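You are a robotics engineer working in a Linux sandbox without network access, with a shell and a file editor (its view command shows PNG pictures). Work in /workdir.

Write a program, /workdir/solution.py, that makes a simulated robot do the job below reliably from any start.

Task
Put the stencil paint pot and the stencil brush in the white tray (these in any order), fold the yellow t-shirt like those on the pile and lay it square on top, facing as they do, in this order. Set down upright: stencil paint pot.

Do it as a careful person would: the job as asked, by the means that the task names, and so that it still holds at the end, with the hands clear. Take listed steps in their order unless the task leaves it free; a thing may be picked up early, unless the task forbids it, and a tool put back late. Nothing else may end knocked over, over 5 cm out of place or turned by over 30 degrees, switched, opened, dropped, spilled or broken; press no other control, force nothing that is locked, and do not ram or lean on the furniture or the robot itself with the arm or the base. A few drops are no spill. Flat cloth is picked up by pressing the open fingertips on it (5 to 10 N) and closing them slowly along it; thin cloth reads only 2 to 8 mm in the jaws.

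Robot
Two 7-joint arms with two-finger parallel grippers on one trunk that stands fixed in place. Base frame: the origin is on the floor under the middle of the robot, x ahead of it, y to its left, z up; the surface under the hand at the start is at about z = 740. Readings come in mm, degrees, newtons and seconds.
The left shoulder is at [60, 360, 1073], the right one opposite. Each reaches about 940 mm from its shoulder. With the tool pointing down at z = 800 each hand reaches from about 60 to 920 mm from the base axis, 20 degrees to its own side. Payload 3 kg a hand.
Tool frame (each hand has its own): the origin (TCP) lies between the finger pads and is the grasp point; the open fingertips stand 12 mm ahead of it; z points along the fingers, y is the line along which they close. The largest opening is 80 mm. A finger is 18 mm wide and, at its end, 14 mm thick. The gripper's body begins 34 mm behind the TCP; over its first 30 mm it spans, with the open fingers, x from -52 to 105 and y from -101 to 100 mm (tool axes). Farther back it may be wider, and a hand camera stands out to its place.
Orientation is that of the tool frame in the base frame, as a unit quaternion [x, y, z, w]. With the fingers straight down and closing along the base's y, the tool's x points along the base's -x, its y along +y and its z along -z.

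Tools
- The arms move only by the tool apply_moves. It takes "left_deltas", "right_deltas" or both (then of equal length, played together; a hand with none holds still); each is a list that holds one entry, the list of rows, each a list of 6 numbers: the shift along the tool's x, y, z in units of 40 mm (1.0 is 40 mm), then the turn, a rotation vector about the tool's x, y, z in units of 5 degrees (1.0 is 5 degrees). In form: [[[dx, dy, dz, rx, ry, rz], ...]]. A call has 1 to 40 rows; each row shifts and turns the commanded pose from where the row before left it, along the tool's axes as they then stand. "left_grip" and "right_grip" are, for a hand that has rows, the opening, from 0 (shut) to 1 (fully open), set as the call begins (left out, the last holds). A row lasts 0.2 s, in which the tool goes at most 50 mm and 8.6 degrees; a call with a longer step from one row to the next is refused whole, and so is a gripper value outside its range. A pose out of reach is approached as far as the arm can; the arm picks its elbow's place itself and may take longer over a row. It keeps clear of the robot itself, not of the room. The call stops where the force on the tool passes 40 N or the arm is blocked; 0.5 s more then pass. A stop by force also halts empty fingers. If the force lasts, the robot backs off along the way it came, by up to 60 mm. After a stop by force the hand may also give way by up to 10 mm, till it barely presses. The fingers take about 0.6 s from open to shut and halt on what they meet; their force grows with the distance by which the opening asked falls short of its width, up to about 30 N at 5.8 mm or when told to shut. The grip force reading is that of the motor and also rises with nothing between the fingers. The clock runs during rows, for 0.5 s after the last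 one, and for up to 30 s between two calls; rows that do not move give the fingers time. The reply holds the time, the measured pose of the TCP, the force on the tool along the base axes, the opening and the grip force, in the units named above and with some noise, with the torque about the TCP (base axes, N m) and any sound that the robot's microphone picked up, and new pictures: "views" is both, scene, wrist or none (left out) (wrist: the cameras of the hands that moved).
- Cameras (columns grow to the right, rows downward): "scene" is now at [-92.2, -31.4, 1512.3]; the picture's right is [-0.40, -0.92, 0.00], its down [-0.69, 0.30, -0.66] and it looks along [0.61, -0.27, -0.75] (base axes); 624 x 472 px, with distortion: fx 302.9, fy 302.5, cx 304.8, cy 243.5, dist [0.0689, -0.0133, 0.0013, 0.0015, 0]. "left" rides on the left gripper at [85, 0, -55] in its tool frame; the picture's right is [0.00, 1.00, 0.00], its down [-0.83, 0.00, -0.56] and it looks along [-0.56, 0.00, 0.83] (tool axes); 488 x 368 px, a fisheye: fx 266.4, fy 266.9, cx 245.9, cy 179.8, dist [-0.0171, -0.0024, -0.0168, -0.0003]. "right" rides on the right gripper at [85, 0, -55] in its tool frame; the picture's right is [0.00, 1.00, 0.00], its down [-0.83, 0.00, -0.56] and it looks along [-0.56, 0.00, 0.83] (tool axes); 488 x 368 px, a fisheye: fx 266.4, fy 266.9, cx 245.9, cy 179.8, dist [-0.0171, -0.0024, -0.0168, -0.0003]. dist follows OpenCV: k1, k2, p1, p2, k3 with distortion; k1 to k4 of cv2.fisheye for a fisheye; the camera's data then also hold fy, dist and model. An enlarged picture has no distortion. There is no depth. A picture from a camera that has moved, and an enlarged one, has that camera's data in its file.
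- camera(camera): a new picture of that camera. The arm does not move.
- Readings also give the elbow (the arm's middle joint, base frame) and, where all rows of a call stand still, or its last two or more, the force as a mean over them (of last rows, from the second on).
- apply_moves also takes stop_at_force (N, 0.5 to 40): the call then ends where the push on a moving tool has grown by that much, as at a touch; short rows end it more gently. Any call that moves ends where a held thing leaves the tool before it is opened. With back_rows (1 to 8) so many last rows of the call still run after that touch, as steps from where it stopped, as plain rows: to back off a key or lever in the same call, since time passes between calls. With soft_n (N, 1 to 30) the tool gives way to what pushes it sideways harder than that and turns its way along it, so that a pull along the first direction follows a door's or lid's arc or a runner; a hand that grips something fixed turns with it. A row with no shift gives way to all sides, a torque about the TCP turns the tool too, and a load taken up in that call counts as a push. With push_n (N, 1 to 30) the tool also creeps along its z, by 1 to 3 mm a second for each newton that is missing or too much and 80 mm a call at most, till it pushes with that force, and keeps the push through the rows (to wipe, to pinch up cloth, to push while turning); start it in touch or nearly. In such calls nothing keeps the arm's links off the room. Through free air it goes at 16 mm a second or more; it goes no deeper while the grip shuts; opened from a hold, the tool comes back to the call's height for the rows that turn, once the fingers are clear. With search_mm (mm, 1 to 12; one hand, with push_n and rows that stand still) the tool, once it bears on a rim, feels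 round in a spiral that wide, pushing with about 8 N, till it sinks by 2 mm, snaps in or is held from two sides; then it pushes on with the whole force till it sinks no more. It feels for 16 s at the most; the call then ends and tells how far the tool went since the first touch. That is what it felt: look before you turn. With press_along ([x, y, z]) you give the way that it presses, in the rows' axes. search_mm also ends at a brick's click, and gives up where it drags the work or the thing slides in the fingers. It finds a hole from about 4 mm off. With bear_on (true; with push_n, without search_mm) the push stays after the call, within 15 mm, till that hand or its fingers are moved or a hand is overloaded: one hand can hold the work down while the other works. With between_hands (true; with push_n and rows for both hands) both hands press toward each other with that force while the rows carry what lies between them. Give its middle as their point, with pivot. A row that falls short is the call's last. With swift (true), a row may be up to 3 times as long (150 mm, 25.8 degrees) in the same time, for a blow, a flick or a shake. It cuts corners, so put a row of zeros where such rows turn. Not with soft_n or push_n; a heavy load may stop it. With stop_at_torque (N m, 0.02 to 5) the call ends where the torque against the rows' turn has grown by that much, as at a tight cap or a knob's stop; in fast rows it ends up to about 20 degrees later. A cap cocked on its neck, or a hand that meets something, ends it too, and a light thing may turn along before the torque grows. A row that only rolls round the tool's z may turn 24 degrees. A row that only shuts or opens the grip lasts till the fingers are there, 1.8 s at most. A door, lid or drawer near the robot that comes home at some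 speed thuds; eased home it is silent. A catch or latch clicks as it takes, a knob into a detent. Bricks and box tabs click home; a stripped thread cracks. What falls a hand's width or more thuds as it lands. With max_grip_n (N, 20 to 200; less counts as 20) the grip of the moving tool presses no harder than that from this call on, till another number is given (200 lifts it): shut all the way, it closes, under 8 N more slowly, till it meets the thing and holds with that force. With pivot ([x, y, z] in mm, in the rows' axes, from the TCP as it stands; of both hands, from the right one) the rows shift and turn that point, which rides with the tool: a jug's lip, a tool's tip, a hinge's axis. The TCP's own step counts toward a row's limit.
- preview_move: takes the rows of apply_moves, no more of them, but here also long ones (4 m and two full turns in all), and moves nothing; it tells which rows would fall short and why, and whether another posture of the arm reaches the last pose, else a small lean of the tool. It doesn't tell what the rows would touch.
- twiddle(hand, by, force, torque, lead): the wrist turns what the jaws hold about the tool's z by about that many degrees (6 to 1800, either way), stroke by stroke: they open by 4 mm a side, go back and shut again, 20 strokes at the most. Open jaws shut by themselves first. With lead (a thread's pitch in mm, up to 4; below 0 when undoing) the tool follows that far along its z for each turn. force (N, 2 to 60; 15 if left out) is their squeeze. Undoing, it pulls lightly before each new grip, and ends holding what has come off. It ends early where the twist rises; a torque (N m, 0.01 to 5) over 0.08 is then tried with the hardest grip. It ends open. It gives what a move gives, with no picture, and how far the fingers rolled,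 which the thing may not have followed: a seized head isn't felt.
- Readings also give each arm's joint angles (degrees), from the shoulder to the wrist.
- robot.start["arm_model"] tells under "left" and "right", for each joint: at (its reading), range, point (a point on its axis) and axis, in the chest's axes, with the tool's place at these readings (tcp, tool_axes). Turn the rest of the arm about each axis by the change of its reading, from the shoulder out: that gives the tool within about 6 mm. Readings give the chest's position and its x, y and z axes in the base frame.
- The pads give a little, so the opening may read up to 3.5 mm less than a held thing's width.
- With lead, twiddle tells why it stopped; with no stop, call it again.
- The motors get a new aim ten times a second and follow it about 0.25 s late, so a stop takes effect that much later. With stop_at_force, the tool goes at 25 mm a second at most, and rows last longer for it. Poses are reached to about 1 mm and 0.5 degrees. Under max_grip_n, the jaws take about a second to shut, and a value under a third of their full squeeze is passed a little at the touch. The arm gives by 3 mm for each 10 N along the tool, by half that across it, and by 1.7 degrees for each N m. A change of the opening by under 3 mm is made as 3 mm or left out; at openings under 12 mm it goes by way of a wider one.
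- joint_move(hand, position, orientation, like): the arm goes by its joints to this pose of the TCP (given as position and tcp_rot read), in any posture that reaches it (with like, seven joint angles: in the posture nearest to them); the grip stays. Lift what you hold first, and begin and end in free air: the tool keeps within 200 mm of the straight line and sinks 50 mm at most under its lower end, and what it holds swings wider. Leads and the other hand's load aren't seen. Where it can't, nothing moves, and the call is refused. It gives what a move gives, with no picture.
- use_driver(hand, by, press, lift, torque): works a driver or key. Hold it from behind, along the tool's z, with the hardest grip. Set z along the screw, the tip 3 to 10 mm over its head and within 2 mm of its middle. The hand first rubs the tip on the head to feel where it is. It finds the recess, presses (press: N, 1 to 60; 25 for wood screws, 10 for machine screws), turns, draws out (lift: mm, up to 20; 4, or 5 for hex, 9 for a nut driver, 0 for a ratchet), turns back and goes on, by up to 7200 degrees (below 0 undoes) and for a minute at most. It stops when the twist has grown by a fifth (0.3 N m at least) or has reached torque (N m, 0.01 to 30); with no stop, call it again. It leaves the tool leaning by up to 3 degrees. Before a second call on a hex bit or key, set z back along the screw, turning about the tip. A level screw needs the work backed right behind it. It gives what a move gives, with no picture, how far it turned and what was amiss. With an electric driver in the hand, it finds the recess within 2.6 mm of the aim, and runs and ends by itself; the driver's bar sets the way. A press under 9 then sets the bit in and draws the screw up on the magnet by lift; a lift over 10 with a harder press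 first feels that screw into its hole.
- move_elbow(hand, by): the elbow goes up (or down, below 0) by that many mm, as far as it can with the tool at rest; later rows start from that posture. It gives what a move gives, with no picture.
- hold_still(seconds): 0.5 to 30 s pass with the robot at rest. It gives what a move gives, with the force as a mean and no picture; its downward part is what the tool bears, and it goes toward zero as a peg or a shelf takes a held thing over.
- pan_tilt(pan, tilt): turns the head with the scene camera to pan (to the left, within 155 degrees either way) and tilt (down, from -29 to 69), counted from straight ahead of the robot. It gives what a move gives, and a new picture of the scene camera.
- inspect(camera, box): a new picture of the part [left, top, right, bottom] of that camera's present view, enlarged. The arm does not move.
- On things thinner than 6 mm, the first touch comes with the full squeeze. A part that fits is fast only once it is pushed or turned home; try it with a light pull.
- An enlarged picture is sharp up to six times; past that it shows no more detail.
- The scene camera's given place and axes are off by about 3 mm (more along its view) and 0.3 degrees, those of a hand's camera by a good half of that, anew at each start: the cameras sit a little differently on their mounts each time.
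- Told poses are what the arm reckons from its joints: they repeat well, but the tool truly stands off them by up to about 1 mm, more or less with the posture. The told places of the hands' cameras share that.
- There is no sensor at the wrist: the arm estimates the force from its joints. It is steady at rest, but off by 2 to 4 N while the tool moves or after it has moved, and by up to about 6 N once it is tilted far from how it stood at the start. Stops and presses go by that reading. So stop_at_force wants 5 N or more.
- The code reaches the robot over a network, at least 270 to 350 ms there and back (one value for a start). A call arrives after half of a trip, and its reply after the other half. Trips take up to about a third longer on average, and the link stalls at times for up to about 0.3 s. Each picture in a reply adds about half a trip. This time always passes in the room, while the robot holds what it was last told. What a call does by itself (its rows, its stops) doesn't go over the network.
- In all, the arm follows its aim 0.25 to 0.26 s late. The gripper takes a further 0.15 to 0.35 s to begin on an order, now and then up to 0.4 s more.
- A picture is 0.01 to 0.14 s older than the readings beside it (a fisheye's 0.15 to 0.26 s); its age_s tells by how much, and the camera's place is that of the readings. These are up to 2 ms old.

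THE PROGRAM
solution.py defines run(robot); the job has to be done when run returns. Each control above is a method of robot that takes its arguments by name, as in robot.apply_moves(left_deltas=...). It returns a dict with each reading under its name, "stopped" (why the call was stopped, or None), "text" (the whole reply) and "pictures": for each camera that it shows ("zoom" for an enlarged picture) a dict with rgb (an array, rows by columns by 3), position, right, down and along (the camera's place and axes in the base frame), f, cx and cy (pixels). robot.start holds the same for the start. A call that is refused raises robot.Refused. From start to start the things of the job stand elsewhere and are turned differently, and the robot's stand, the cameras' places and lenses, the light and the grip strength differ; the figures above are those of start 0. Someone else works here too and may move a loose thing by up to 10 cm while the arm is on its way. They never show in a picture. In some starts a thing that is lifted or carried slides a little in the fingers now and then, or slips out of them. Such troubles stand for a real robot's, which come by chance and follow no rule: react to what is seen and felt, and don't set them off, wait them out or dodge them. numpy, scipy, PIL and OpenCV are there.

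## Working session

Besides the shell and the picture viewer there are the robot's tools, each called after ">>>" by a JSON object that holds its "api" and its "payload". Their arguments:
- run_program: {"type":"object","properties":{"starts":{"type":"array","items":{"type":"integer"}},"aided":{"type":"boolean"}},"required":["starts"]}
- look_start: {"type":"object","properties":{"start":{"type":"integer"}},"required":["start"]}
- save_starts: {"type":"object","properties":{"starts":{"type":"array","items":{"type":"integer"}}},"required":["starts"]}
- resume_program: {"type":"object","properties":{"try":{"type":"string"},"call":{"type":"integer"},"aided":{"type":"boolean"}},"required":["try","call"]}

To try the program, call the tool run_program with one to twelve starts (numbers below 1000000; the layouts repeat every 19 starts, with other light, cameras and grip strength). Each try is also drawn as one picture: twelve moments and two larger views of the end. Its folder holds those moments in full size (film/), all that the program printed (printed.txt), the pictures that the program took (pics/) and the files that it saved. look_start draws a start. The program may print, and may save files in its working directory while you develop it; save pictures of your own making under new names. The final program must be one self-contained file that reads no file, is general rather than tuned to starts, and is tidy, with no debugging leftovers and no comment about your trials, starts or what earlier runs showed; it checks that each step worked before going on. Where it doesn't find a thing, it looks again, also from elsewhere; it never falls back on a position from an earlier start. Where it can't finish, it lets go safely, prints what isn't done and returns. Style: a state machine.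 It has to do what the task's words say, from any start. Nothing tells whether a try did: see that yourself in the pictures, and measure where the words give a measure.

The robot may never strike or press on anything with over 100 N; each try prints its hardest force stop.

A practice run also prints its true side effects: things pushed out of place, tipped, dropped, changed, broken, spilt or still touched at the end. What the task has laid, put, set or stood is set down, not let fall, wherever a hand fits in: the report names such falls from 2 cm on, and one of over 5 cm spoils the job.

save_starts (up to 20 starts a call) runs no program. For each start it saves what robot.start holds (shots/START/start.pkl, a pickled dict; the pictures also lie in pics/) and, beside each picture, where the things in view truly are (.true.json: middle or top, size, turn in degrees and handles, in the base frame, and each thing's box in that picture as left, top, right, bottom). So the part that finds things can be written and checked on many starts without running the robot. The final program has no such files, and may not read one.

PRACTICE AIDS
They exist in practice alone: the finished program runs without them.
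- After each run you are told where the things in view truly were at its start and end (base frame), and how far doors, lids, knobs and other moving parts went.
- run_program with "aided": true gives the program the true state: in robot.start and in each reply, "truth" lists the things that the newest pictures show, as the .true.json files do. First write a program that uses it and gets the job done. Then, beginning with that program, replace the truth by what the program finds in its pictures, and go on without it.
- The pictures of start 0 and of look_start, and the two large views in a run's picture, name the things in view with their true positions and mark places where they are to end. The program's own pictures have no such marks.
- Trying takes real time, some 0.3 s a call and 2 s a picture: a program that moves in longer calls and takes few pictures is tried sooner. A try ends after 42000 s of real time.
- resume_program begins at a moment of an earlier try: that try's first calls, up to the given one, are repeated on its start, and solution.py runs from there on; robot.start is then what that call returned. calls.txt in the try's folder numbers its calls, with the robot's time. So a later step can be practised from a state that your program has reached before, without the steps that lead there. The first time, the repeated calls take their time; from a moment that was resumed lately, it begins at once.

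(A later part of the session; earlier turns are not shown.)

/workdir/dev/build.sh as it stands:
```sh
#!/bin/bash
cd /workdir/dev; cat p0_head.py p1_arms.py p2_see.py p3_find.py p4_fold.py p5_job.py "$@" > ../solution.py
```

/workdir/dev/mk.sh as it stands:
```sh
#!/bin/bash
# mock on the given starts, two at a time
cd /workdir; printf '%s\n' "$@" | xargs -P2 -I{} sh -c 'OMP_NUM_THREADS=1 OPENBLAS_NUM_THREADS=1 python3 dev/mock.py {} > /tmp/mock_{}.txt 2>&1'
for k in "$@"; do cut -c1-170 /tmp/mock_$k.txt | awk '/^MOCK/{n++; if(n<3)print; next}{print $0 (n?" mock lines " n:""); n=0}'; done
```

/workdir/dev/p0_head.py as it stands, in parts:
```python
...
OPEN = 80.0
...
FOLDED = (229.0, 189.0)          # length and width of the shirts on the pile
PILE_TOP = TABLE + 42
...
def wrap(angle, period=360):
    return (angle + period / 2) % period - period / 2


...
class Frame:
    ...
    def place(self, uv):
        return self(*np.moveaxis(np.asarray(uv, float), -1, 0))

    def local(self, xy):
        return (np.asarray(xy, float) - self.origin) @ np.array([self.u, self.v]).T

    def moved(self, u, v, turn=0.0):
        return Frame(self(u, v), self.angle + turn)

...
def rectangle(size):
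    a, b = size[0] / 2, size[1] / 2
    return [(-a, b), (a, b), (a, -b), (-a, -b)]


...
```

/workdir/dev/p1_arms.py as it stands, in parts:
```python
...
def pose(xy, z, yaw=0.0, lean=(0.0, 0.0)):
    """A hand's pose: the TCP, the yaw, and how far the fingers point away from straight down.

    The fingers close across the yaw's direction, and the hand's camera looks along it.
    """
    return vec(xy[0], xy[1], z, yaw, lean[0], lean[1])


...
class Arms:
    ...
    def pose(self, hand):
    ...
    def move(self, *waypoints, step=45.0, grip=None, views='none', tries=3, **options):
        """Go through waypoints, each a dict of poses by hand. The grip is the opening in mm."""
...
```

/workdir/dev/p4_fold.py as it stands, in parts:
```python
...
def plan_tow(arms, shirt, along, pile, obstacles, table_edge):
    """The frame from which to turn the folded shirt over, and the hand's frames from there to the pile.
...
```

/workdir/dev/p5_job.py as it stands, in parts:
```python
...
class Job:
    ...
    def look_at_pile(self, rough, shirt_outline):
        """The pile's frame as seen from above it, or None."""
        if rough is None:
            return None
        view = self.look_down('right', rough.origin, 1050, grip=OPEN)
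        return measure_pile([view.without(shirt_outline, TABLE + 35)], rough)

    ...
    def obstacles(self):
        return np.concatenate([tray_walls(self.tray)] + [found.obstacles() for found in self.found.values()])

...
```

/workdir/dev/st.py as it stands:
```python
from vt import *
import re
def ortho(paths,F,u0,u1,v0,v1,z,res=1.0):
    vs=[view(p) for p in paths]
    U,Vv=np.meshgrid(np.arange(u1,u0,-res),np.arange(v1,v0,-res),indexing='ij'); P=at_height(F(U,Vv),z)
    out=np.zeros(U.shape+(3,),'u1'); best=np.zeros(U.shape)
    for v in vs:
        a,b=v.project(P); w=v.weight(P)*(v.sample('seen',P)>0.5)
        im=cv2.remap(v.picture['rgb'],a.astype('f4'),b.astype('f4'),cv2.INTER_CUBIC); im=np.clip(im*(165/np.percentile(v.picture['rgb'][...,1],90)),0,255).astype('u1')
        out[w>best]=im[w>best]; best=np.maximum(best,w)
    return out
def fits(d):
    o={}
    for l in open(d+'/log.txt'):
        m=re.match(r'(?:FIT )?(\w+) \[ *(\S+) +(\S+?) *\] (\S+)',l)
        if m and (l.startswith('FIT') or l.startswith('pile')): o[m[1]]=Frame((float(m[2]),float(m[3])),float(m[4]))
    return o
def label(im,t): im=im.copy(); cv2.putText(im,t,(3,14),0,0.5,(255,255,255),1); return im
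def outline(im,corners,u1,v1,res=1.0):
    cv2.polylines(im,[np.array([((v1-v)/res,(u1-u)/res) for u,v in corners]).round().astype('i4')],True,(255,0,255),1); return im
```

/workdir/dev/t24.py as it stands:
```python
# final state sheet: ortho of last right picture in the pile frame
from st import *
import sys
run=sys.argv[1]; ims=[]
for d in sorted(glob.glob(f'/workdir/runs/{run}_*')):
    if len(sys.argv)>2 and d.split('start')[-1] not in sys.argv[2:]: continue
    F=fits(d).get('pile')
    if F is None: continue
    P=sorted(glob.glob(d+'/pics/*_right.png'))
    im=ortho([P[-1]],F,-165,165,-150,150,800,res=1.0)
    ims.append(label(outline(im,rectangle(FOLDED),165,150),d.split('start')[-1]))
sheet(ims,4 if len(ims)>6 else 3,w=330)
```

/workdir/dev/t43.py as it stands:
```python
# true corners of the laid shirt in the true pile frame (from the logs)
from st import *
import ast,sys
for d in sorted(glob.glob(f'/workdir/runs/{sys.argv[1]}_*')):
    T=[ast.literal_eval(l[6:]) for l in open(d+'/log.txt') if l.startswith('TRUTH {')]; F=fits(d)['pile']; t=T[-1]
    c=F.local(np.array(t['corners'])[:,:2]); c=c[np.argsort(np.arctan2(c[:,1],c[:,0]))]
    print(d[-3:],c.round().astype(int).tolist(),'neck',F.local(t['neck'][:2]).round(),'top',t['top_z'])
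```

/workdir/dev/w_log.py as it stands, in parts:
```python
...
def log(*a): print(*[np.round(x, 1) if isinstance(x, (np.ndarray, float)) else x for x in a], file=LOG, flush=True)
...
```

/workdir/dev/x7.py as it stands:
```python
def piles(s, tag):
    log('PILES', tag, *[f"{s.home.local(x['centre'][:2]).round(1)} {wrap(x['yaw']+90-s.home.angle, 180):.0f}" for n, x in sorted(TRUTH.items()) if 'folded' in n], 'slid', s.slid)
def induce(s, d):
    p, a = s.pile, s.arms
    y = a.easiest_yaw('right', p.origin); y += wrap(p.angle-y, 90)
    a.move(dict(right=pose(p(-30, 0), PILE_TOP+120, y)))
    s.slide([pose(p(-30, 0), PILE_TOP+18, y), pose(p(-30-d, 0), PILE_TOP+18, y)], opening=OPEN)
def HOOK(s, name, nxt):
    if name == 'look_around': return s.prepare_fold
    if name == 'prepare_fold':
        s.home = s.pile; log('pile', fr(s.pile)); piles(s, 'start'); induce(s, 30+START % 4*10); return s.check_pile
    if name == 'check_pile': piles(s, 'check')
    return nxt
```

>>> {"api": "run_program", "payload": {"starts": [1,18,7,5,3,4], "aided": true}}

```text
start 1: the program ran to its end; ended at 36 s after 16 calls; force stops 0; side effects: none; picture: runs/033_start1/film.png
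truly, at the start (base frame, mm): stencil paint pot middle [467.0, 76.0, 766.0], turned 13.0 degrees; white tray inside top [764.0, 139.0, 744.0], turned -107.0 degrees; stencil brush middle [599.0, 117.0, 782.0], turned 178.0 degrees; yellow t-shirt middle [671.0, -240.0, 742.0], its own corners (two of the hem, then the upper outer ends) [[408.0, -131.0, 742.0], [484.0, -455.0, 742.0], [840.0, -460.0, 743.0], [725.0, 32.0, 743.0]], the middle of its top edge [869.0, -194.0, 742.0], 100% lying open; white tray middle [764.0, 139.0, 760.0], turned -107.0 degrees; folded yellow t-shirt middle [541.0, -590.0, 771.0], turned -115.0 degrees; folded yellow t-shirt middle [550.0, -585.0, 750.0], turned -118.0 degrees
truly, at the end (base frame, mm): stencil paint pot middle [467.0, 76.0, 766.0], turned 13.0 degrees; white tray inside top [764.0, 139.0, 744.0], turned -107.0 degrees; stencil brush middle [599.0, 117.0, 782.0], turned 178.0 degrees; yellow t-shirt middle [671.0, -240.0, 742.0], its own corners (two of the hem, then the upper outer ends) [[408.0, -131.0, 742.0], [484.0, -455.0, 742.0], [840.0, -460.0, 743.0], [725.0, 32.0, 742.0]], the middle of its top edge [869.0, -194.0, 742.0], 100% lying open; folded yellow t-shirt middle [538.0, -589.0, 771.0], turned -116.0 degrees; folded yellow t-shirt middle [536.0, -579.0, 750.0], turned -119.0 degrees; white tray middle [764.0, 139.0, 760.0], turned -107.0 degrees
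Stopping: the t-shirt does not lie square on the pile
Not done: put the stencil paint pot in the tray; put the stencil brush in the tray; fold the t-shirt; lay the t-shirt square on the pile

start 18: the program ran to its end; ended at 33 s after 16 calls; force stops 0; side effects: none; picture: runs/033_start18/film.png
truly, at the start (base frame, mm): stencil paint pot middle [571.0, 301.0, 766.0], turned -41.0 degrees; white tray inside top [774.0, 205.0, 744.0], turned -103.0 degrees; stencil brush middle [494.0, 78.0, 782.0], turned 169.0 degrees; yellow t-shirt middle [689.0, -230.0, 742.0], its own corners (two of the hem, then the upper outer ends) [[460.0, -61.0, 742.0], [456.0, -394.0, 742.0], [801.0, -483.0, 743.0], [807.0, 21.0, 743.0]], the middle of its top edge [892.0, -232.0, 742.0], 100% lying open; white tray middle [774.0, 205.0, 760.0], turned -103.0 degrees; folded yellow t-shirt middle [583.0, -522.0, 771.0], turned -91.0 degrees; folded yellow t-shirt middle [593.0, -520.0, 750.0], turned -93.0 degrees
truly, at the end (base frame, mm): stencil paint pot middle [571.0, 301.0, 766.0], turned -41.0 degrees; white tray inside top [774.0, 205.0, 744.0], turned -103.0 degrees; stencil brush middle [494.0, 78.0, 782.0], turned 169.0 degrees; yellow t-shirt middle [689.0, -230.0, 742.0], its own corners (two of the hem, then the upper outer ends) [[460.0, -61.0, 742.0], [456.0, -394.0, 742.0], [801.0, -483.0, 743.0], [807.0, 21.0, 743.0]], the middle of its top edge [892.0, -232.0, 742.0], 100% lying open; folded yellow t-shirt middle [580.0, -524.0, 771.0], turned -91.0 degrees; folded yellow t-shirt middle [567.0, -520.0, 750.0], turned -93.0 degrees; white tray middle [774.0, 205.0, 760.0], turned -103.0 degrees
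Stopping: the t-shirt does not lie square on the pile
Not done: put the stencil paint pot in the tray; put the stencil brush in the tray; fold the t-shirt; lay the t-shirt square on the pile

start 7: the program ran to its end; ended at 38 s after 16 calls; force stops 0; side effects: none; picture: runs/033_start7/film.png
truly, at the start (base frame, mm): stencil paint pot middle [657.0, 348.0, 766.0], turned 115.0 degrees; white tray inside top [799.0, 147.0, 744.0], turned 121.0 degrees; stencil brush middle [608.0, 134.0, 782.0], turned 122.0 degrees; yellow t-shirt middle [626.0, -244.0, 742.0], its own corners (two of the hem, then the upper outer ends) [[379.0, -102.0, 742.0], [413.0, -434.0, 742.0], [766.0, -483.0, 743.0], [714.0, 19.0, 743.0]], the middle of its top edge [828.0, -223.0, 742.0], 100% lying open; white tray middle [799.0, 147.0, 760.0], turned 121.0 degrees
truly, at the end (base frame, mm): stencil paint pot middle [657.0, 348.0, 766.0], turned 115.0 degrees; white tray inside top [799.0, 147.0, 744.0], turned 121.0 degrees; stencil brush middle [608.0, 134.0, 782.0], turned 122.0 degrees; yellow t-shirt middle [626.0, -244.0, 742.0], its own corners (two of the hem, then the upper outer ends) [[379.0, -102.0, 742.0], [413.0, -434.0, 742.0], [766.0, -483.0, 743.0], [714.0, 19.0, 743.0]], the middle of its top edge [828.0, -223.0, 742.0], 100% lying open; folded yellow t-shirt middle [520.0, -650.0, 771.0], turned -82.0 degrees; folded yellow t-shirt middle [511.0, -643.0, 750.0], turned -86.0 degrees; white tray middle [799.0, 147.0, 760.0], turned 121.0 degrees
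Stopping: the t-shirt does not lie square on the pile
Not done: put the stencil paint pot in the tray; put the stencil brush in the tray; fold the t-shirt; lay the t-shirt square on the pile

start 5: the program ran to its end; ended at 27 s after 12 calls; force stops 0; side effects: none; picture: runs/033_start5/film.png
truly, at the start (base frame, mm): stencil paint pot middle [559.0, 22.0, 766.0], turned 111.0 degrees; white tray inside top [725.0, 159.0, 744.0], turned -73.0 degrees; stencil brush middle [583.0, 368.0, 782.0], turned -22.0 degrees; yellow t-shirt middle [788.0, -217.0, 742.0], its own corners (two of the hem, then the upper outer ends) [[534.0, -88.0, 742.0], [585.0, -417.0, 742.0], [940.0, -448.0, 743.0], [862.0, 50.0, 743.0]], the middle of its top edge [989.0, -186.0, 742.0], 100% lying open; white tray middle [725.0, 159.0, 760.0], turned -73.0 degrees
truly, at the end (base frame, mm): stencil paint pot middle [559.0, 22.0, 766.0], turned 111.0 degrees; white tray inside top [725.0, 159.0, 744.0], turned -73.0 degrees; stencil brush middle [583.0, 368.0, 782.0], turned -22.0 degrees; yellow t-shirt middle [788.0, -217.0, 742.0], its own corners (two of the hem, then the upper outer ends) [[534.0, -88.0, 742.0], [585.0, -417.0, 742.0], [940.0, -448.0, 743.0], [862.0, 50.0, 743.0]], the middle of its top edge [989.0, -186.0, 742.0], 100% lying open; folded yellow t-shirt middle [608.0, -534.0, 771.0], turned -100.0 degrees; folded yellow t-shirt middle [624.0, -537.0, 750.0], turned -103.0 degrees; white tray middle [725.0, 159.0, 760.0], turned -73.0 degrees
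Stopping: the t-shirt does not lie square on the pile
Not done: put the stencil paint pot in the tray; put the stencil brush in the tray; fold the t-shirt; lay the t-shirt square on the pile

start 3: the program ran to its end; ended at 34 s after 15 calls; force stops 0; side effects: none; picture: runs/033_start3/film.png
truly, at the start (base frame, mm): stencil paint pot middle [471.0, 50.0, 766.0], turned -8.0 degrees; white tray inside top [819.0, 114.0, 744.0], turned -71.0 degrees; stencil brush middle [609.0, 90.0, 782.0], turned -15.0 degrees; yellow t-shirt middle [678.0, -316.0, 742.0], its own corners (two of the hem, then the upper outer ends) [[430.0, -176.0, 742.0], [466.0, -507.0, 742.0], [820.0, -554.0, 743.0], [764.0, -53.0, 743.0]], the middle of its top edge [880.0, -294.0, 742.0], 100% lying open; white tray middle [819.0, 114.0, 760.0], turned -71.0 degrees
truly, at the end (base frame, mm): stencil paint pot middle [471.0, 50.0, 766.0], turned -8.0 degrees; white tray inside top [819.0, 114.0, 744.0], turned -71.0 degrees; stencil brush middle [609.0, 90.0, 782.0], turned -15.0 degrees; yellow t-shirt middle [678.0, -316.0, 742.0], its own corners (two of the hem, then the upper outer ends) [[430.0, -176.0, 742.0], [466.0, -507.0, 742.0], [820.0, -554.0, 743.0], [764.0, -53.0, 743.0]], the middle of its top edge [880.0, -294.0, 742.0], 100% lying open; folded yellow t-shirt middle [779.0, -740.0, 771.0], turned -92.0 degrees; folded yellow t-shirt middle [769.0, -733.0, 750.0], turned -94.0 degrees
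Stopping: the t-shirt does not lie square on the pile
Not done: put the stencil paint pot in the tray; put the stencil brush in the tray; fold the t-shirt; lay the t-shirt square on the pile

start 4: the program ran to its end; ended at 24 s after 11 calls; force stops 0; side effects: none; picture: runs/033_start4/film.png
truly, at the start (base frame, mm): stencil paint pot middle [642.0, 60.0, 766.0], turned -145.0 degrees; white tray inside top [805.0, 196.0, 744.0], turned -98.0 degrees; stencil brush middle [578.0, 274.0, 782.0], turned -46.0 degrees; yellow t-shirt middle [657.0, -246.0, 742.0], its own corners (two of the hem, then the upper outer ends) [[425.0, -80.0, 742.0], [426.0, -413.0, 742.0], [772.0, -498.0, 743.0], [771.0, 7.0, 743.0]], the middle of its top edge [860.0, -245.0, 742.0], 100% lying open
truly, at the end (base frame, mm): stencil paint pot middle [642.0, 60.0, 766.0], turned -145.0 degrees; white tray inside top [805.0, 196.0, 744.0], turned -98.0 degrees; stencil brush middle [578.0, 274.0, 782.0], turned -46.0 degrees; yellow t-shirt middle [657.0, -246.0, 742.0], its own corners (two of the hem, then the upper outer ends) [[425.0, -80.0, 742.0], [426.0, -413.0, 742.0], [772.0, -498.0, 743.0], [771.0, 7.0, 743.0]], the middle of its top edge [860.0, -245.0, 742.0], 100% lying open; folded yellow t-shirt middle [678.0, -733.0, 771.0], turned -64.0 degrees; folded yellow t-shirt middle [687.0, -726.0, 750.0], turned -67.0 degrees; white tray middle [805.0, 196.0, 760.0], turned -98.0 degrees
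Stopping: the t-shirt does not lie square on the pile
Not done: put the stencil paint pot in the tray; put the stencil brush in the tray; fold the t-shirt; lay the t-shirt square on the pile
```

```bash
cd /workdir/runs; for d in 033_*; do echo == $d; grep PILES $d/log.txt; done; grep -A6 "STATE push_back" 033_start1/log.txt 033_start3/log.txt -h
```

```text
== 033_start1
PILES start [3.4 4.4] -2 [-2.5 -4.1] 1 slid 0.0
PILES check [-15.    3.2] -3 [-24.8  -3.9] 0 slid 20.0
== 033_start18
PILES start [ 7.  -1.7] -2 [-3.  -3.9] 0 slid 0.0
PILES check [-21.1  -1.3] -2 [-33.   -4.6] 0 slid 30.0
== 033_start3
PILES start [ 6. -5.] -2 [-4.  -6.4] 1 slid 0.0
PILES check [-22.2  -2.3] -1 [-52.1  -4.7] 2 slid 49.0
== 033_start4
PILES start [8.9 2.3] -3 [0.4 1. ] 0 slid 0.0
== 033_start5
PILES start [12.6 -4. ] -2 [ 2.4 -4. ] 1 slid 0.0
== 033_start7
PILES start [11.8  7.1] -4 [-1.3 -0.1] -1 slid 0.0
PILES check [-16.8   5.1] -4 [-36.8  -1.2] -2 slid 33.0
STATE push_back
   11 apply t 26.3 w71 | r 402 -518 782 -26 -0 -0 F-0.3 gap 80.0 q [-20  14  -4   6   7] el [-418 1359] 
   12 apply t 28.3 w86 | r 432 -531 782 -26 0 -0 F-0.1 gap 80.0 q [-19  17  -4   5  11] el [-422 1352] 
   13 apply t 30.3 w91 | r 417 -525 902 -26 -0 0 F-3.2 gap 80.0 q [-18  -8  -7  -1  31] el [-381 1397] 
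STATE check_pile
   14 apply t 32.8 w97 | r 505 -602 1050 20 0 0 F-0.2 gap 80.0 q [-16  -6 -12  -1  57] el [-390 1395]  right
RAISED Trouble('the t-shirt does not lie square on the pile')
--
STATE push_back
   10 apply t 23.8 w57 | r 598 -721 782 -3 -0 -0 F-0.7 gap 80.0 q [-26  42  -9  10  36] el [-489 1253] 
   11 apply t 26.8 w66 | r 659 -725 782 -2 0 0 F0.5 gap 80.0 q [-25  50  -8   9  43] el [-494 1215] 
   12 apply t 28.8 w70 | r 642 -724 902 -3 0 -0 F-1.0 gap 80.0 q [-24  35 -10   7  51] el [-472 1286] 
STATE check_pile
   13 apply t 31.0 w75 | r 745 -744 1050 18 4 -2 F-0.8 gap 80.0 q [-26  48  -5   4  77] el [-496 1225]  right
RAISED Trouble('the t-shirt does not lie square on the pile')
```

```bash
cd /workdir/dev
cat > x8.py <<'E'
def piles(s, tag):
    t = TRUTH['yellow t-shirt']
    log('PILES', tag, *[f"{s.home.local(x['centre'][:2]).round(1)} {wrap(x['yaw']+90-s.home.angle, 180):.0f}" for n, x in sorted(TRUTH.items()) if 'folded' in n], 'slid', s.slid, 'centre', s.home.local(t['centre'][:2]), 'neck', s.home.local(t['neck'][:2]), 'top', t['top_z'])
_slide = pile_slide
def pile_slide(v, p): x = _slide(v, p); log('SLID', x); return x
_collar = find_collar
def find_collar(*a): x = _collar(*a); log('COLLAR', *x); return x
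def HOOK(s, name, nxt):
    if name == 'check_fold':
        s.home = s.pile; s.induced = 0; piles(s, 'start')
        if START % 2 == 0:
            a, p, s.induced = s.arms, s.pile, 30+START % 3*10
            at = lambda u, dz=0: dict(right=pose(p(FOLDED[0]/2+9+u, 0), PILE_TOP+dz, p.angle))
            a.move(at(25, 100), at(25), grip=OPEN); a.move(at(-s.induced), step=8); a.move(at(-s.induced+15, 5), at(-s.induced+15, 130))
            outline = s.shirt.place(rectangle(s.size))
            seen = s.look_at_pile(p.moved(-s.induced, 0), outline); piles(s, 'induced')
            s.pile = p.moved(-s.induced, 0)
            s.tow_start, s.tow_way = plan_tow(a, s.shirt, s.size[0], s.pile, s.obstacles(), s.table_edge)
    if name == 'lay_down': s.pile = s.home; s.slid += s.induced
    if name == 'check_pile': piles(s, 'check')
    return nxt
E
./build.sh w_log.py x8.py; ./mk.sh 332 333 334 336; tail -12 /tmp/mock/x_start332/log.txt | cut -c1-200
```

```text
Stopping: the t-shirt does not lie square on the pile
Not done: lay the t-shirt square on the pile
start 332 calls 114 t 241 elbow y (409, 69, 1396) z (1108, 37, 'right')
Stopping: the t-shirt does not lie square on the pile
Not done: lay the t-shirt square on the pile
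start 333 calls 106 t 219 elbow y (376, 67, 1399) z (1104, 35, 'right')
Stopping: too many attempts to check pile
Not done: lay the t-shirt square on the pile
start 334 calls 156 t 337 elbow y (390, 66, 1398) z (1116, 35, 'right')
Stopping: too many attempts to check pile
Not done: lay the t-shirt square on the pile
start 336 calls 157 t 334 elbow y (392, 66, 1398) z (1088, 87, 'right')
STATE push_back
   109 apply t 231.0 w8 | r 537 -774 782 34 0 0 F0.0 gap 80.0 q [-45  39   4  -5  33] el [-544 1265] 
   110 apply t 234.0 w8 | r 588 -740 782 34 0 0 F0.0 gap 80.0 q [-40  42   5  -5  36] el [-531 1253] 
   111 apply t 236.0 w8 | r 574 -749 902 34 0 0 F0.0 gap 80.0 q [-42  28   6  -4  47] el [-503 1313] 
STATE check_pile
   112 apply t 238.2 w8 | r 653 -683 1050 19 -0 -0 F0.0 gap 80.0 q [-34  24   6  -3  67] el [-464 1330]  right
SLID 0.0
COLLAR [121.5  54.5] 0.0
RAISED Trouble('the t-shirt does not lie square on the pile')
TRUTH {'name': 'yellow t-shirt', 'centre': [np.float64(653.0287026894478), np.float64(-695.8978654417219), 790], 'corners': [[415.0, -19.0, 742.0], [420.0, -351.0, 742.0], [767.0, -432.0, 743.0], [759
   113 apply t 239.6 w8 | l 520 330 1050 -85 0 -20 F0.0 gap 16.0 q [ 30 -15 -32  15  57] el [ 405 1396] | r 653 -683 1050 19 -0 -0 F0.0 gap 80.0 q [-34  24   6  -3  67] el [-464 1330] 
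   114 apply t 240.6 w9 | l 520 330 1050 -85 0 -20 F0.0 gap 16.0 q [ 30 -15 -32  15  57] el [ 405 1396] | r 653 -683 1050 19 -0 -0 F0.0 gap 80.0 q [-34  24   6  -3  67] el [-464 1330] 
```

>>> {"api": "run_program", "payload": {"starts": [332,333,334,335,336,337,338,339,340,341,342,343], "aided": true}}

```text
start 332: the program ran to its end; ended at 284 s after 111 calls; force stops 0; side effects: none; picture: runs/034_start332/film.png
truly, at the start (base frame, mm): stencil paint pot middle [481.0, 235.0, 766.0], turned -61.0 degrees; white tray inside top [711.0, 219.0, 744.0], turned -81.0 degrees; stencil brush middle [418.0, 282.0, 782.0], turned -26.0 degrees; yellow t-shirt middle [649.0, -182.0, 742.0], its own corners (two of the hem, then the upper outer ends) [[415.0, -19.0, 742.0], [420.0, -351.0, 742.0], [767.0, -432.0, 743.0], [759.0, 72.0, 743.0]], the middle of its top edge [852.0, -179.0, 742.0], 100% lying open; white tray middle [711.0, 219.0, 760.0], turned -81.0 degrees
truly, at the end (base frame, mm): stencil paint pot middle [718.0, 183.0, 770.0], turned 64.0 degrees; white tray inside top [711.0, 219.0, 744.0], turned -81.0 degrees; stencil brush middle [734.0, 260.0, 786.0], turned -27.0 degrees; yellow t-shirt middle [678.0, -676.0, 793.0], its own corners (two of the hem, then the upper outer ends) [[726.0, -587.0, 783.0], [779.0, -650.0, 790.0], [673.0, -635.0, 790.0], [752.0, -697.0, 795.0]], the middle of its top edge [771.0, -599.0, 783.0], 29% lying open; folded yellow t-shirt middle [693.0, -674.0, 771.0], turned -56.0 degrees; folded yellow t-shirt middle [686.0, -680.0, 750.0], turned -60.0 degrees; white tray middle [711.0, 219.0, 760.0], turned -81.0 degrees
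Done.

start 333: the program ran to its end; ended at 241 s after 95 calls; force stops 0; side effects: none; picture: runs/034_start333/film.png
truly, at the start (base frame, mm): stencil paint pot middle [502.0, 141.0, 766.0], turned -115.0 degrees; white tray inside top [725.0, 142.0, 744.0], turned -78.0 degrees; stencil brush middle [563.0, 131.0, 782.0], turned 163.0 degrees; yellow t-shirt middle [666.0, -267.0, 742.0], its own corners (two of the hem, then the upper outer ends) [[406.0, -150.0, 742.0], [473.0, -476.0, 742.0], [829.0, -491.0, 743.0], [726.0, 3.0, 743.0]], the middle of its top edge [865.0, -226.0, 742.0], 100% lying open; white tray middle [725.0, 142.0, 760.0], turned -78.0 degrees; folded yellow t-shirt middle [554.0, -647.0, 771.0], turned -58.0 degrees; folded yellow t-shirt middle [559.0, -642.0, 750.0], turned -60.0 degrees
truly, at the end (base frame, mm): stencil paint pot middle [710.0, 101.0, 770.0], turned -121.0 degrees; white tray inside top [725.0, 142.0, 744.0], turned -78.0 degrees; stencil brush middle [742.0, 188.0, 786.0], turned 165.0 degrees; yellow t-shirt middle [557.0, -658.0, 793.0], its own corners (two of the hem, then the upper outer ends) [[635.0, -577.0, 787.0], [657.0, -647.0, 790.0], [561.0, -623.0, 794.0], [623.0, -693.0, 800.0]], the middle of its top edge [655.0, -600.0, 784.0], 28% lying open; folded yellow t-shirt middle [554.0, -647.0, 771.0], turned -58.0 degrees; folded yellow t-shirt middle [559.0, -642.0, 750.0], turned -60.0 degrees; white tray middle [725.0, 142.0, 760.0], turned -78.0 degrees
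Done.

start 334: the program ran to its end; ended at 279 s after 110 calls; force stops 0; side effects: none; picture: runs/034_start334/film.png
truly, at the start (base frame, mm): stencil paint pot middle [639.0, 10.0, 766.0], turned 168.0 degrees; white tray inside top [767.0, 199.0, 744.0], turned -112.0 degrees; stencil brush middle [508.0, 240.0, 782.0], turned 101.0 degrees; yellow t-shirt middle [696.0, -222.0, 742.0], its own corners (two of the hem, then the upper outer ends) [[440.0, -97.0, 742.0], [496.0, -425.0, 742.0], [852.0, -451.0, 743.0], [767.0, 46.0, 743.0]], the middle of its top edge [896.0, -188.0, 742.0], 100% lying open; white tray middle [767.0, 199.0, 760.0], turned -112.0 degrees
truly, at the end (base frame, mm): stencil paint pot middle [759.0, 169.0, 770.0], turned 172.0 degrees; white tray inside top [767.0, 199.0, 744.0], turned -112.0 degrees; stencil brush middle [757.0, 246.0, 786.0], turned 104.0 degrees; yellow t-shirt middle [610.0, -637.0, 794.0], its own corners (two of the hem, then the upper outer ends) [[695.0, -571.0, 785.0], [717.0, -649.0, 788.0], [615.0, -612.0, 788.0], [666.0, -686.0, 808.0]], the middle of its top edge [722.0, -609.0, 785.0], 28% lying open; folded yellow t-shirt middle [621.0, -638.0, 771.0], turned -76.0 degrees; folded yellow t-shirt middle [635.0, -624.0, 750.0], turned -79.0 degrees; white tray middle [767.0, 199.0, 760.0], turned -112.0 degrees
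Done.

start 335: the program ran to its end; ended at 247 s after 100 calls; force stops 0; side effects: none; picture: runs/034_start335/film.png
truly, at the start (base frame, mm): stencil paint pot middle [455.0, 145.0, 766.0], turned 61.0 degrees; white tray inside top [719.0, 193.0, 744.0], turned -69.0 degrees; stencil brush middle [702.0, 20.0, 782.0], turned -135.0 degrees; yellow t-shirt middle [748.0, -288.0, 742.0], its own corners (two of the hem, then the upper outer ends) [[503.0, -142.0, 742.0], [531.0, -474.0, 742.0], [884.0, -530.0, 743.0], [841.0, -27.0, 743.0]], the middle of its top edge [950.0, -272.0, 742.0], 100% lying open; white tray middle [719.0, 193.0, 760.0], turned -69.0 degrees
truly, at the end (base frame, mm): stencil paint pot middle [729.0, 163.0, 770.0], turned 60.0 degrees; white tray inside top [719.0, 193.0, 744.0], turned -69.0 degrees; stencil brush middle [733.0, 242.0, 786.0], turned -137.0 degrees; yellow t-shirt middle [703.0, -658.0, 793.0], its own corners (two of the hem, then the upper outer ends) [[794.0, -578.0, 786.0], [803.0, -670.0, 790.0], [714.0, -624.0, 793.0], [757.0, -705.0, 805.0]], the middle of its top edge [816.0, -628.0, 782.0], 28% lying open; folded yellow t-shirt middle [707.0, -666.0, 771.0], turned -77.0 degrees; folded yellow t-shirt middle [718.0, -654.0, 750.0], turned -79.0 degrees; white tray middle [719.0, 193.0, 760.0], turned -69.0 degrees
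Done.

start 336: the program ran to its end; ended at 286 s after 111 calls; force stops 0; side effects: none; picture: runs/034_start336/film.png
truly, at the start (base frame, mm): stencil paint pot middle [520.0, 82.0, 766.0], turned -129.0 degrees; white tray inside top [683.0, 113.0, 744.0], turned -79.0 degrees; stencil brush middle [620.0, 295.0, 782.0], turned -145.0 degrees; yellow t-shirt middle [681.0, -292.0, 742.0], its own corners (two of the hem, then the upper outer ends) [[444.0, -133.0, 742.0], [455.0, -466.0, 742.0], [804.0, -540.0, 743.0], [787.0, -36.0, 743.0]], the middle of its top edge [884.0, -285.0, 742.0], 100% lying open; white tray middle [683.0, 113.0, 760.0], turned -79.0 degrees
truly, at the end (base frame, mm): stencil paint pot middle [691.0, 77.0, 770.0], turned -134.0 degrees; white tray inside top [683.0, 113.0, 744.0], turned -79.0 degrees; stencil brush middle [703.0, 157.0, 786.0], turned -146.0 degrees; yellow t-shirt middle [589.0, -703.0, 793.0], its own corners (two of the hem, then the upper outer ends) [[693.0, -713.0, 783.0], [642.0, -781.0, 791.0], [634.0, -692.0, 789.0], [605.0, -778.0, 803.0]], the middle of its top edge [704.0, -754.0, 783.0], 30% lying open; folded yellow t-shirt middle [603.0, -715.0, 771.0], turned -115.0 degrees; folded yellow t-shirt middle [608.0, -712.0, 750.0], turned -114.0 degrees; white tray middle [683.0, 113.0, 760.0], turned -79.0 degrees
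Done.

start 337: the program ran to its end; ended at 250 s after 100 calls; force stops 0; side effects: none; picture: runs/034_start337/film.png
truly, at the start (base frame, mm): stencil paint pot middle [637.0, -24.0, 766.0], turned 64.0 degrees; white tray inside top [681.0, 294.0, 744.0], turned -145.0 degrees; stencil brush middle [486.0, -2.0, 782.0], turned 99.0 degrees; yellow t-shirt middle [672.0, -275.0, 742.0], its own corners (two of the hem, then the upper outer ends) [[417.0, -148.0, 742.0], [470.0, -476.0, 742.0], [826.0, -506.0, 743.0], [745.0, -8.0, 743.0]], the middle of its top edge [872.0, -243.0, 742.0], 100% lying open; white tray middle [681.0, 294.0, 760.0], turned -145.0 degrees
truly, at the end (base frame, mm): stencil paint pot middle [687.0, 271.0, 770.0], turned 77.0 degrees; white tray inside top [681.0, 294.0, 744.0], turned -145.0 degrees; stencil brush middle [695.0, 344.0, 786.0], turned 103.0 degrees; yellow t-shirt middle [530.0, -646.0, 795.0], its own corners (two of the hem, then the upper outer ends) [[604.0, -573.0, 789.0], [631.0, -644.0, 795.0], [536.0, -606.0, 792.0], [594.0, -682.0, 798.0]], the middle of its top edge [634.0, -588.0, 783.0], 28% lying open; folded yellow t-shirt middle [534.0, -636.0, 771.0], turned -62.0 degrees; folded yellow t-shirt middle [540.0, -631.0, 750.0], turned -65.0 degrees; white tray middle [681.0, 294.0, 760.0], turned -145.0 degrees
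Done.

start 338: the program ran to its end; ended at 300 s after 119 calls; force stops 0; side effects: none; picture: runs/034_start338/film.png
truly, at the start (base frame, mm): stencil paint pot middle [534.0, 64.0, 766.0], turned -176.0 degrees; white tray inside top [826.0, 153.0, 744.0], turned -79.0 degrees; stencil brush middle [494.0, 182.0, 782.0], turned -126.0 degrees; yellow t-shirt middle [729.0, -266.0, 742.0], its own corners (two of the hem, then the upper outer ends) [[520.0, -72.0, 742.0], [479.0, -402.0, 742.0], [812.0, -530.0, 743.0], [874.0, -30.0, 743.0]], the middle of its top edge [930.0, -291.0, 742.0], 100% lying open; white tray middle [826.0, 153.0, 760.0], turned -79.0 degrees
truly, at the end (base frame, mm): stencil paint pot middle [809.0, 142.0, 770.0], turned 171.0 degrees; white tray inside top [826.0, 158.0, 744.0], turned -78.0 degrees; stencil brush middle [840.0, 203.0, 770.0], turned 120.0 degrees; yellow t-shirt middle [673.0, -703.0, 793.0], its own corners (two of the hem, then the upper outer ends) [[760.0, -635.0, 787.0], [766.0, -712.0, 789.0], [691.0, -657.0, 791.0], [731.0, -751.0, 802.0]], the middle of its top edge [792.0, -676.0, 783.0], 29% lying open; folded yellow t-shirt middle [687.0, -698.0, 771.0], turned -72.0 degrees; folded yellow t-shirt middle [695.0, -682.0, 750.0], turned -74.0 degrees
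Setback: the stencil brush slipped from the fingers
Done.

start 339: the program ran to its end; ended at 249 s after 101 calls; force stops 0; side effects: none; picture: runs/034_start339/film.png
truly, at the start (base frame, mm): stencil paint pot middle [534.0, -41.0, 766.0], turned -77.0 degrees; white tray inside top [646.0, 127.0, 744.0], turned -155.0 degrees; stencil brush middle [706.0, -57.0, 782.0], turned -21.0 degrees; yellow t-shirt middle [753.0, -383.0, 742.0], its own corners (two of the hem, then the upper outer ends) [[507.0, -239.0, 742.0], [538.0, -567.0, 741.0], [891.0, -624.0, 743.0], [844.0, -122.0, 743.0]], the middle of its top edge [955.0, -365.0, 742.0], 100% lying open; white tray middle [646.0, 127.0, 760.0], turned -155.0 degrees; folded yellow t-shirt middle [618.0, -662.0, 772.0], turned -105.0 degrees; folded yellow t-shirt middle [627.0, -661.0, 751.0], turned -107.0 degrees
truly, at the end (base frame, mm): stencil paint pot middle [645.0, 102.0, 770.0], turned -75.0 degrees; white tray inside top [646.0, 127.0, 744.0], turned -155.0 degrees; stencil brush middle [670.0, 171.0, 786.0], turned -24.0 degrees; yellow t-shirt middle [609.0, -656.0, 794.0], its own corners (two of the hem, then the upper outer ends) [[720.0, -610.0, 782.0], [674.0, -729.0, 791.0], [647.0, -629.0, 786.0], [639.0, -720.0, 804.0]], the middle of its top edge [722.0, -684.0, 778.0], 29% lying open; folded yellow t-shirt middle [607.0, -659.0, 771.0], turned -105.0 degrees; folded yellow t-shirt middle [627.0, -661.0, 750.0], turned -107.0 degrees; white tray middle [646.0, 127.0, 760.0], turned -155.0 degrees
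Done.

start 340: the program ran to its end; ended at 281 s after 111 calls; force stops 0; side effects: none; picture: runs/034_start340/film.png
truly, at the start (base frame, mm): stencil paint pot middle [592.0, 118.0, 766.0], turned -104.0 degrees; white tray inside top [744.0, 296.0, 744.0], turned 160.0 degrees; stencil brush middle [514.0, 212.0, 782.0], turned -119.0 degrees; yellow t-shirt middle [681.0, -260.0, 742.0], its own corners (two of the hem, then the upper outer ends) [[433.0, -120.0, 742.0], [469.0, -451.0, 742.0], [823.0, -498.0, 743.0], [767.0, 3.0, 743.0]], the middle of its top edge [883.0, -238.0, 742.0], 100% lying open; white tray middle [744.0, 296.0, 760.0], turned 160.0 degrees
truly, at the end (base frame, mm): stencil paint pot middle [744.0, 267.0, 770.0], turned -70.0 degrees; white tray inside top [744.0, 296.0, 744.0], turned 160.0 degrees; stencil brush middle [717.0, 341.0, 786.0], turned -121.0 degrees; yellow t-shirt middle [672.0, -662.0, 793.0], its own corners (two of the hem, then the upper outer ends) [[743.0, -607.0, 792.0], [767.0, -673.0, 791.0], [688.0, -623.0, 796.0], [736.0, -704.0, 801.0]], the middle of its top edge [785.0, -618.0, 783.0], 29% lying open; folded yellow t-shirt middle [680.0, -658.0, 771.0], turned -73.0 degrees; folded yellow t-shirt middle [690.0, -646.0, 750.0], turned -75.0 degrees; white tray middle [744.0, 296.0, 760.0], turned 160.0 degrees
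Done.

start 341: the program ran to its end; ended at 260 s after 101 calls; force stops 0; side effects: none; picture: runs/034_start341/film.png
truly, at the start (base frame, mm): stencil paint pot middle [571.0, 301.0, 766.0], turned -41.0 degrees; white tray inside top [774.0, 205.0, 744.0], turned -103.0 degrees; stencil brush middle [494.0, 78.0, 782.0], turned 169.0 degrees; yellow t-shirt middle [689.0, -230.0, 742.0], its own corners (two of the hem, then the upper outer ends) [[460.0, -61.0, 742.0], [456.0, -394.0, 742.0], [801.0, -483.0, 743.0], [807.0, 21.0, 743.0]], the middle of its top edge [892.0, -232.0, 742.0], 100% lying open; white tray middle [774.0, 205.0, 760.0], turned -103.0 degrees
truly, at the end (base frame, mm): stencil paint pot middle [770.0, 175.0, 770.0], turned -47.0 degrees; white tray inside top [774.0, 205.0, 744.0], turned -103.0 degrees; stencil brush middle [754.0, 249.0, 786.0], turned 175.0 degrees; yellow t-shirt middle [567.0, -521.0, 793.0], its own corners (two of the hem, then the upper outer ends) [[674.0, -473.0, 786.0], [658.0, -566.0, 790.0], [591.0, -472.0, 794.0], [600.0, -587.0, 796.0]], the middle of its top edge [682.0, -520.0, 783.0], 28% lying open; folded yellow t-shirt middle [575.0, -523.0, 771.0], turned -88.0 degrees; folded yellow t-shirt middle [592.0, -520.0, 750.0], turned -93.0 degrees; white tray middle [774.0, 205.0, 760.0], turned -103.0 degrees
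Done.

start 342: the program ran to its end; ended at 267 s after 105 calls; force stops 0; side effects: none; picture: runs/034_start342/film.png
truly, at the start (base frame, mm): stencil paint pot middle [577.0, 28.0, 766.0], turned 112.0 degrees; white tray inside top [755.0, 34.0, 744.0], turned -117.0 degrees; stencil brush middle [429.0, -153.0, 782.0], turned -145.0 degrees; yellow t-shirt middle [660.0, -396.0, 742.0], its own corners (two of the hem, then the upper outer ends) [[423.0, -236.0, 742.0], [433.0, -569.0, 742.0], [781.0, -645.0, 743.0], [767.0, -140.0, 743.0]], the middle of its top edge [862.0, -390.0, 742.0], 100% lying open; white tray middle [755.0, 34.0, 760.0], turned -117.0 degrees
truly, at the end (base frame, mm): stencil paint pot middle [745.0, 3.0, 770.0], turned 104.0 degrees; white tray inside top [755.0, 34.0, 744.0], turned -117.0 degrees; stencil brush middle [748.0, 83.0, 786.0], turned -147.0 degrees; yellow t-shirt middle [559.0, -794.0, 793.0], its own corners (two of the hem, then the upper outer ends) [[665.0, -805.0, 785.0], [633.0, -868.0, 791.0], [599.0, -779.0, 790.0], [570.0, -865.0, 797.0]], the middle of its top edge [669.0, -830.0, 783.0], 29% lying open; folded yellow t-shirt middle [568.0, -802.0, 771.0], turned -112.0 degrees; folded yellow t-shirt middle [585.0, -801.0, 750.0], turned -115.0 degrees
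Done.

start 343: the program ran to its end; ended at 254 s after 102 calls; force stops 0; side effects: none; picture: runs/034_start343/film.png
truly, at the start (base frame, mm): stencil paint pot middle [467.0, 76.0, 766.0], turned 13.0 degrees; white tray inside top [764.0, 139.0, 744.0], turned -107.0 degrees; stencil brush middle [599.0, 117.0, 782.0], turned 178.0 degrees; yellow t-shirt middle [671.0, -240.0, 742.0], its own corners (two of the hem, then the upper outer ends) [[408.0, -131.0, 742.0], [484.0, -455.0, 742.0], [840.0, -460.0, 743.0], [725.0, 32.0, 743.0]], the middle of its top edge [869.0, -194.0, 742.0], 100% lying open; white tray middle [764.0, 139.0, 760.0], turned -107.0 degrees; folded yellow t-shirt middle [541.0, -590.0, 771.0], turned -115.0 degrees; folded yellow t-shirt middle [550.0, -585.0, 750.0], turned -118.0 degrees
truly, at the end (base frame, mm): stencil paint pot middle [758.0, 104.0, 770.0], turned 15.0 degrees; white tray inside top [764.0, 139.0, 744.0], turned -107.0 degrees; stencil brush middle [749.0, 188.0, 786.0], turned -175.0 degrees; yellow t-shirt middle [523.0, -578.0, 795.0], its own corners (two of the hem, then the upper outer ends) [[622.0, -600.0, 792.0], [597.0, -646.0, 790.0], [566.0, -532.0, 794.0], [524.0, -656.0, 802.0]], the middle of its top edge [630.0, -627.0, 783.0], 27% lying open; folded yellow t-shirt middle [540.0, -589.0, 771.0], turned -115.0 degrees; folded yellow t-shirt middle [550.0, -585.0, 750.0], turned -118.0 degrees; white tray middle [764.0, 139.0, 760.0], turned -107.0 degrees
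Done.
```

```bash
cd /workdir/runs; for d in 034_*; do echo == $d $(grep SLID $d/log.txt | awk '{printf "%s ", $2}'); grep -E "PILES (check|induced)" $d/log.txt; done; cd ../dev; python3 t43.py 034; rm -f /tmp/m.png; python3 t24.py 034
```

```text
== 034_start332 10.5 5.0 15.0 4.0 5.0 5.0 6.0 7.0 14.0 10.0
PILES induced [-5.1  5.3] -4 [-50.9   4.1] -1 slid 0.0 centre [154.8 553.6] neck [147.5 444.4] top 774.0
PILES check [-26.3  -0.7] -5 [-83.4   1. ] -2 slid 89.5 centre [-97.2   5.7] neck [23.7 17. ] top 813.0
PILES check [-14.6  -1.5] -5 [-5.5 -0.5] -1 slid 10.0 centre [-18.9   6.4] neck [101.4  16.9] top 812.0
== 034_start333 -3.0 -2.0 -1.0 0.0 0.0 1.0 0.0
PILES check [4.2 4.2] -3 [-2.7  2.6] -1 slid 0.0 centre [-6.1 -8.2] neck [107.7 -12.1] top 824.0
== 034_start334 -6.0 -5.0 -5.0 -3.0 -3.0 -3.0 4.0 11.0
PILES induced [ 8.1 10.2] -3 [-39.   -0.6] -0 slid 0.0 centre [ 11.7 528.1] neck [ 47.9 426.1] top 787.0
PILES check [ 8.1 10.2] -3 [-39.   -0.6] -0 slid 44.0 centre [-49.7   2.1] neck [64.8  2.1] top 816.0
PILES check [10.   9.8] -3 [-7.  -0.4] -0 slid 11.0 centre [-17.4   3.3] neck [98.  3.] top 816.0
== 034_start335 -6.0 -5.0 -4.0 -4.0 -3.0 -3.0 -1.0
PILES check [10.9  4.9] -2 [-2.5 -4.3] -0 slid -1.0 centre [-4.6  4.4] neck [112.3   7.9] top 817.0
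== 034_start336 -4.0 6.0 14.0 1.0 9.0 1.0 1.0 2.0 16.0 16.0
PILES induced [1.9 4.2] -1 [-29.6  -1.5] -0 slid 0.0 centre [-361.4  498.7] neck [-267.3  437.4] top 775.0
PILES check [-20.6   0.5] -0 [-57.   -4.1] 1 slid 69.0 centre [-76.1  -0.8] neck [49.2  1.7] top 814.0
PILES check [-2.7 -0.1] 1 [-6. -5.] -0 slid 16.0 centre [-23.7   0.1] neck [102.    1.7] top 814.0
== 034_start337 -4.0 -4.0 -3.0 -2.0 -1.0 -1.0 4.0
PILES check [5.3 2.2] -3 [-2.3  0.6] -0 slid 4.0 centre [-10.6  -6.3] neck [108.5  -4.7] top 814.0
== 034_start338 9.0 7.0 28.0 2.5 3.0 3.5 3.0 4.0 11.0 10.0
PILES induced [ 2.4 10.6] -3 [-50.3   2.8] -0 slid 0.0 centre [-11.  591.4] neck [ 15.8 484.7] top 776.0
PILES check [-6.5  9.1] -2 [-89.2   2.2] 4 slid 98.0 centre [-105.6   -0. ] neck [16.9 -3.3] top 813.0
PILES check [5.9 8.5] -1 [-6.5 -4.5] 1 slid 10.0 centre [-21.3  -5.1] neck [100.3 -14.4] top 813.0
== 034_start339 8.0 1.0 1.0 1.0 0.5 1.0 1.0 4.0
PILES check [ 8.  -0.1] -2 [-11.8  -3.4] -0 slid 12.0 centre [-10.6   0.1] neck [105.7   2.3] top 819.0
== 034_start340 -2.0 -2.0 -2.0 -2.0 -2.0 -2.0 3.0 9.0
PILES induced [4.6 8.2] -3 [-39.6   1.6] -1 slid 0.0 centre [ 12.1 558.8] neck [ 33.2 449. ] top 778.0
PILES check [4.6 8.2] -3 [-39.6   1.6] -1 slid 43.0 centre [-48.2   1.2] neck [72.9  8.1] top 814.0
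PILES check [6.8 8.6] -3 [-6.4  0.2] -1 slid 9.0 centre [-15.3  -1.1] neck [105.8   5.8] top 814.0
== 034_start341 0.0 7.0 8.0 0.0 0.0 1.0 1.0 3.0
PILES check [ 7.2 -0.8] -2 [-9.8 -4.2] 3 slid 11.0 centre [-17.8  -2.4] neck [97.1  1.2] top 812.0
== 034_start342 -3.0 -3.0 -3.0 -2.0 -2.0 -2.0 3.0 10.0
PILES induced [-1.2  4.6] -3 [-30.4  -3.1] -1 slid 0.0 centre [-318.2  606.2] neck [-235.   535.6] top 787.0
PILES check [-1.2  4.6] -3 [-30.4  -3.1] -1 slid 33.0 centre [-41.8   0.9] neck [73.1  8.2] top 816.0
PILES check [7.7 4. ] -3 [-7.6 -3.4] 0 slid 10.0 centre [-19.    0.5] neck [96.5  9.2] top 816.0
== 034_start343 0.0 0.0 1.0 1.0 1.0 2.0 15.0
PILES check [2.3 5.4] -2 [-4.9 -2.6] 1 slid 15.0 centre [-25.   -0.2] neck [92.6  3.1] top 813.0
332 [[-111, -86], [98, -67], [79, 102], [-121, 88]] neck [101.  17.] top 812.0
333 [[-114, -89], [115, -68], [105, 76], [-92, 93]] neck [108. -12.] top 824.0
334 [[-106, -88], [90, -79], [88, 92], [-116, 92]] neck [98.  3.] top 816.0
335 [[-101, -89], [123, -46], [92, 98], [-105, 90]] neck [112.   8.] top 817.0
336 [[-127, -90], [115, -51], [91, 91], [-111, 99]] neck [102.   2.] top 814.0
337 [[-112, -86], [93, -98], [97, 84], [-100, 89]] neck [108.  -5.] top 814.0
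338 [[-122, -90], [87, -89], [98, 75], [-112, 92]] neck [100. -15.] top 813.0
339 [[-84, -93], [96, -90], [89, 98], [-110, 84]] neck [106.   2.] top 819.0
340 [[-110, -89], [91, -89], [93, 90], [-114, 92]] neck [106.   6.] top 814.0
341 [[-111, -92], [93, -87], [90, 90], [-108, 88]] neck [97.  1.] top 812.0
342 [[-111, -86], [75, -89], [87, 90], [-116, 85]] neck [96.  9.] top 816.0
343 [[-110, -90], [94, -66], [88, 83], [-120, 88]] neck [93.  3.] top 813.0
```

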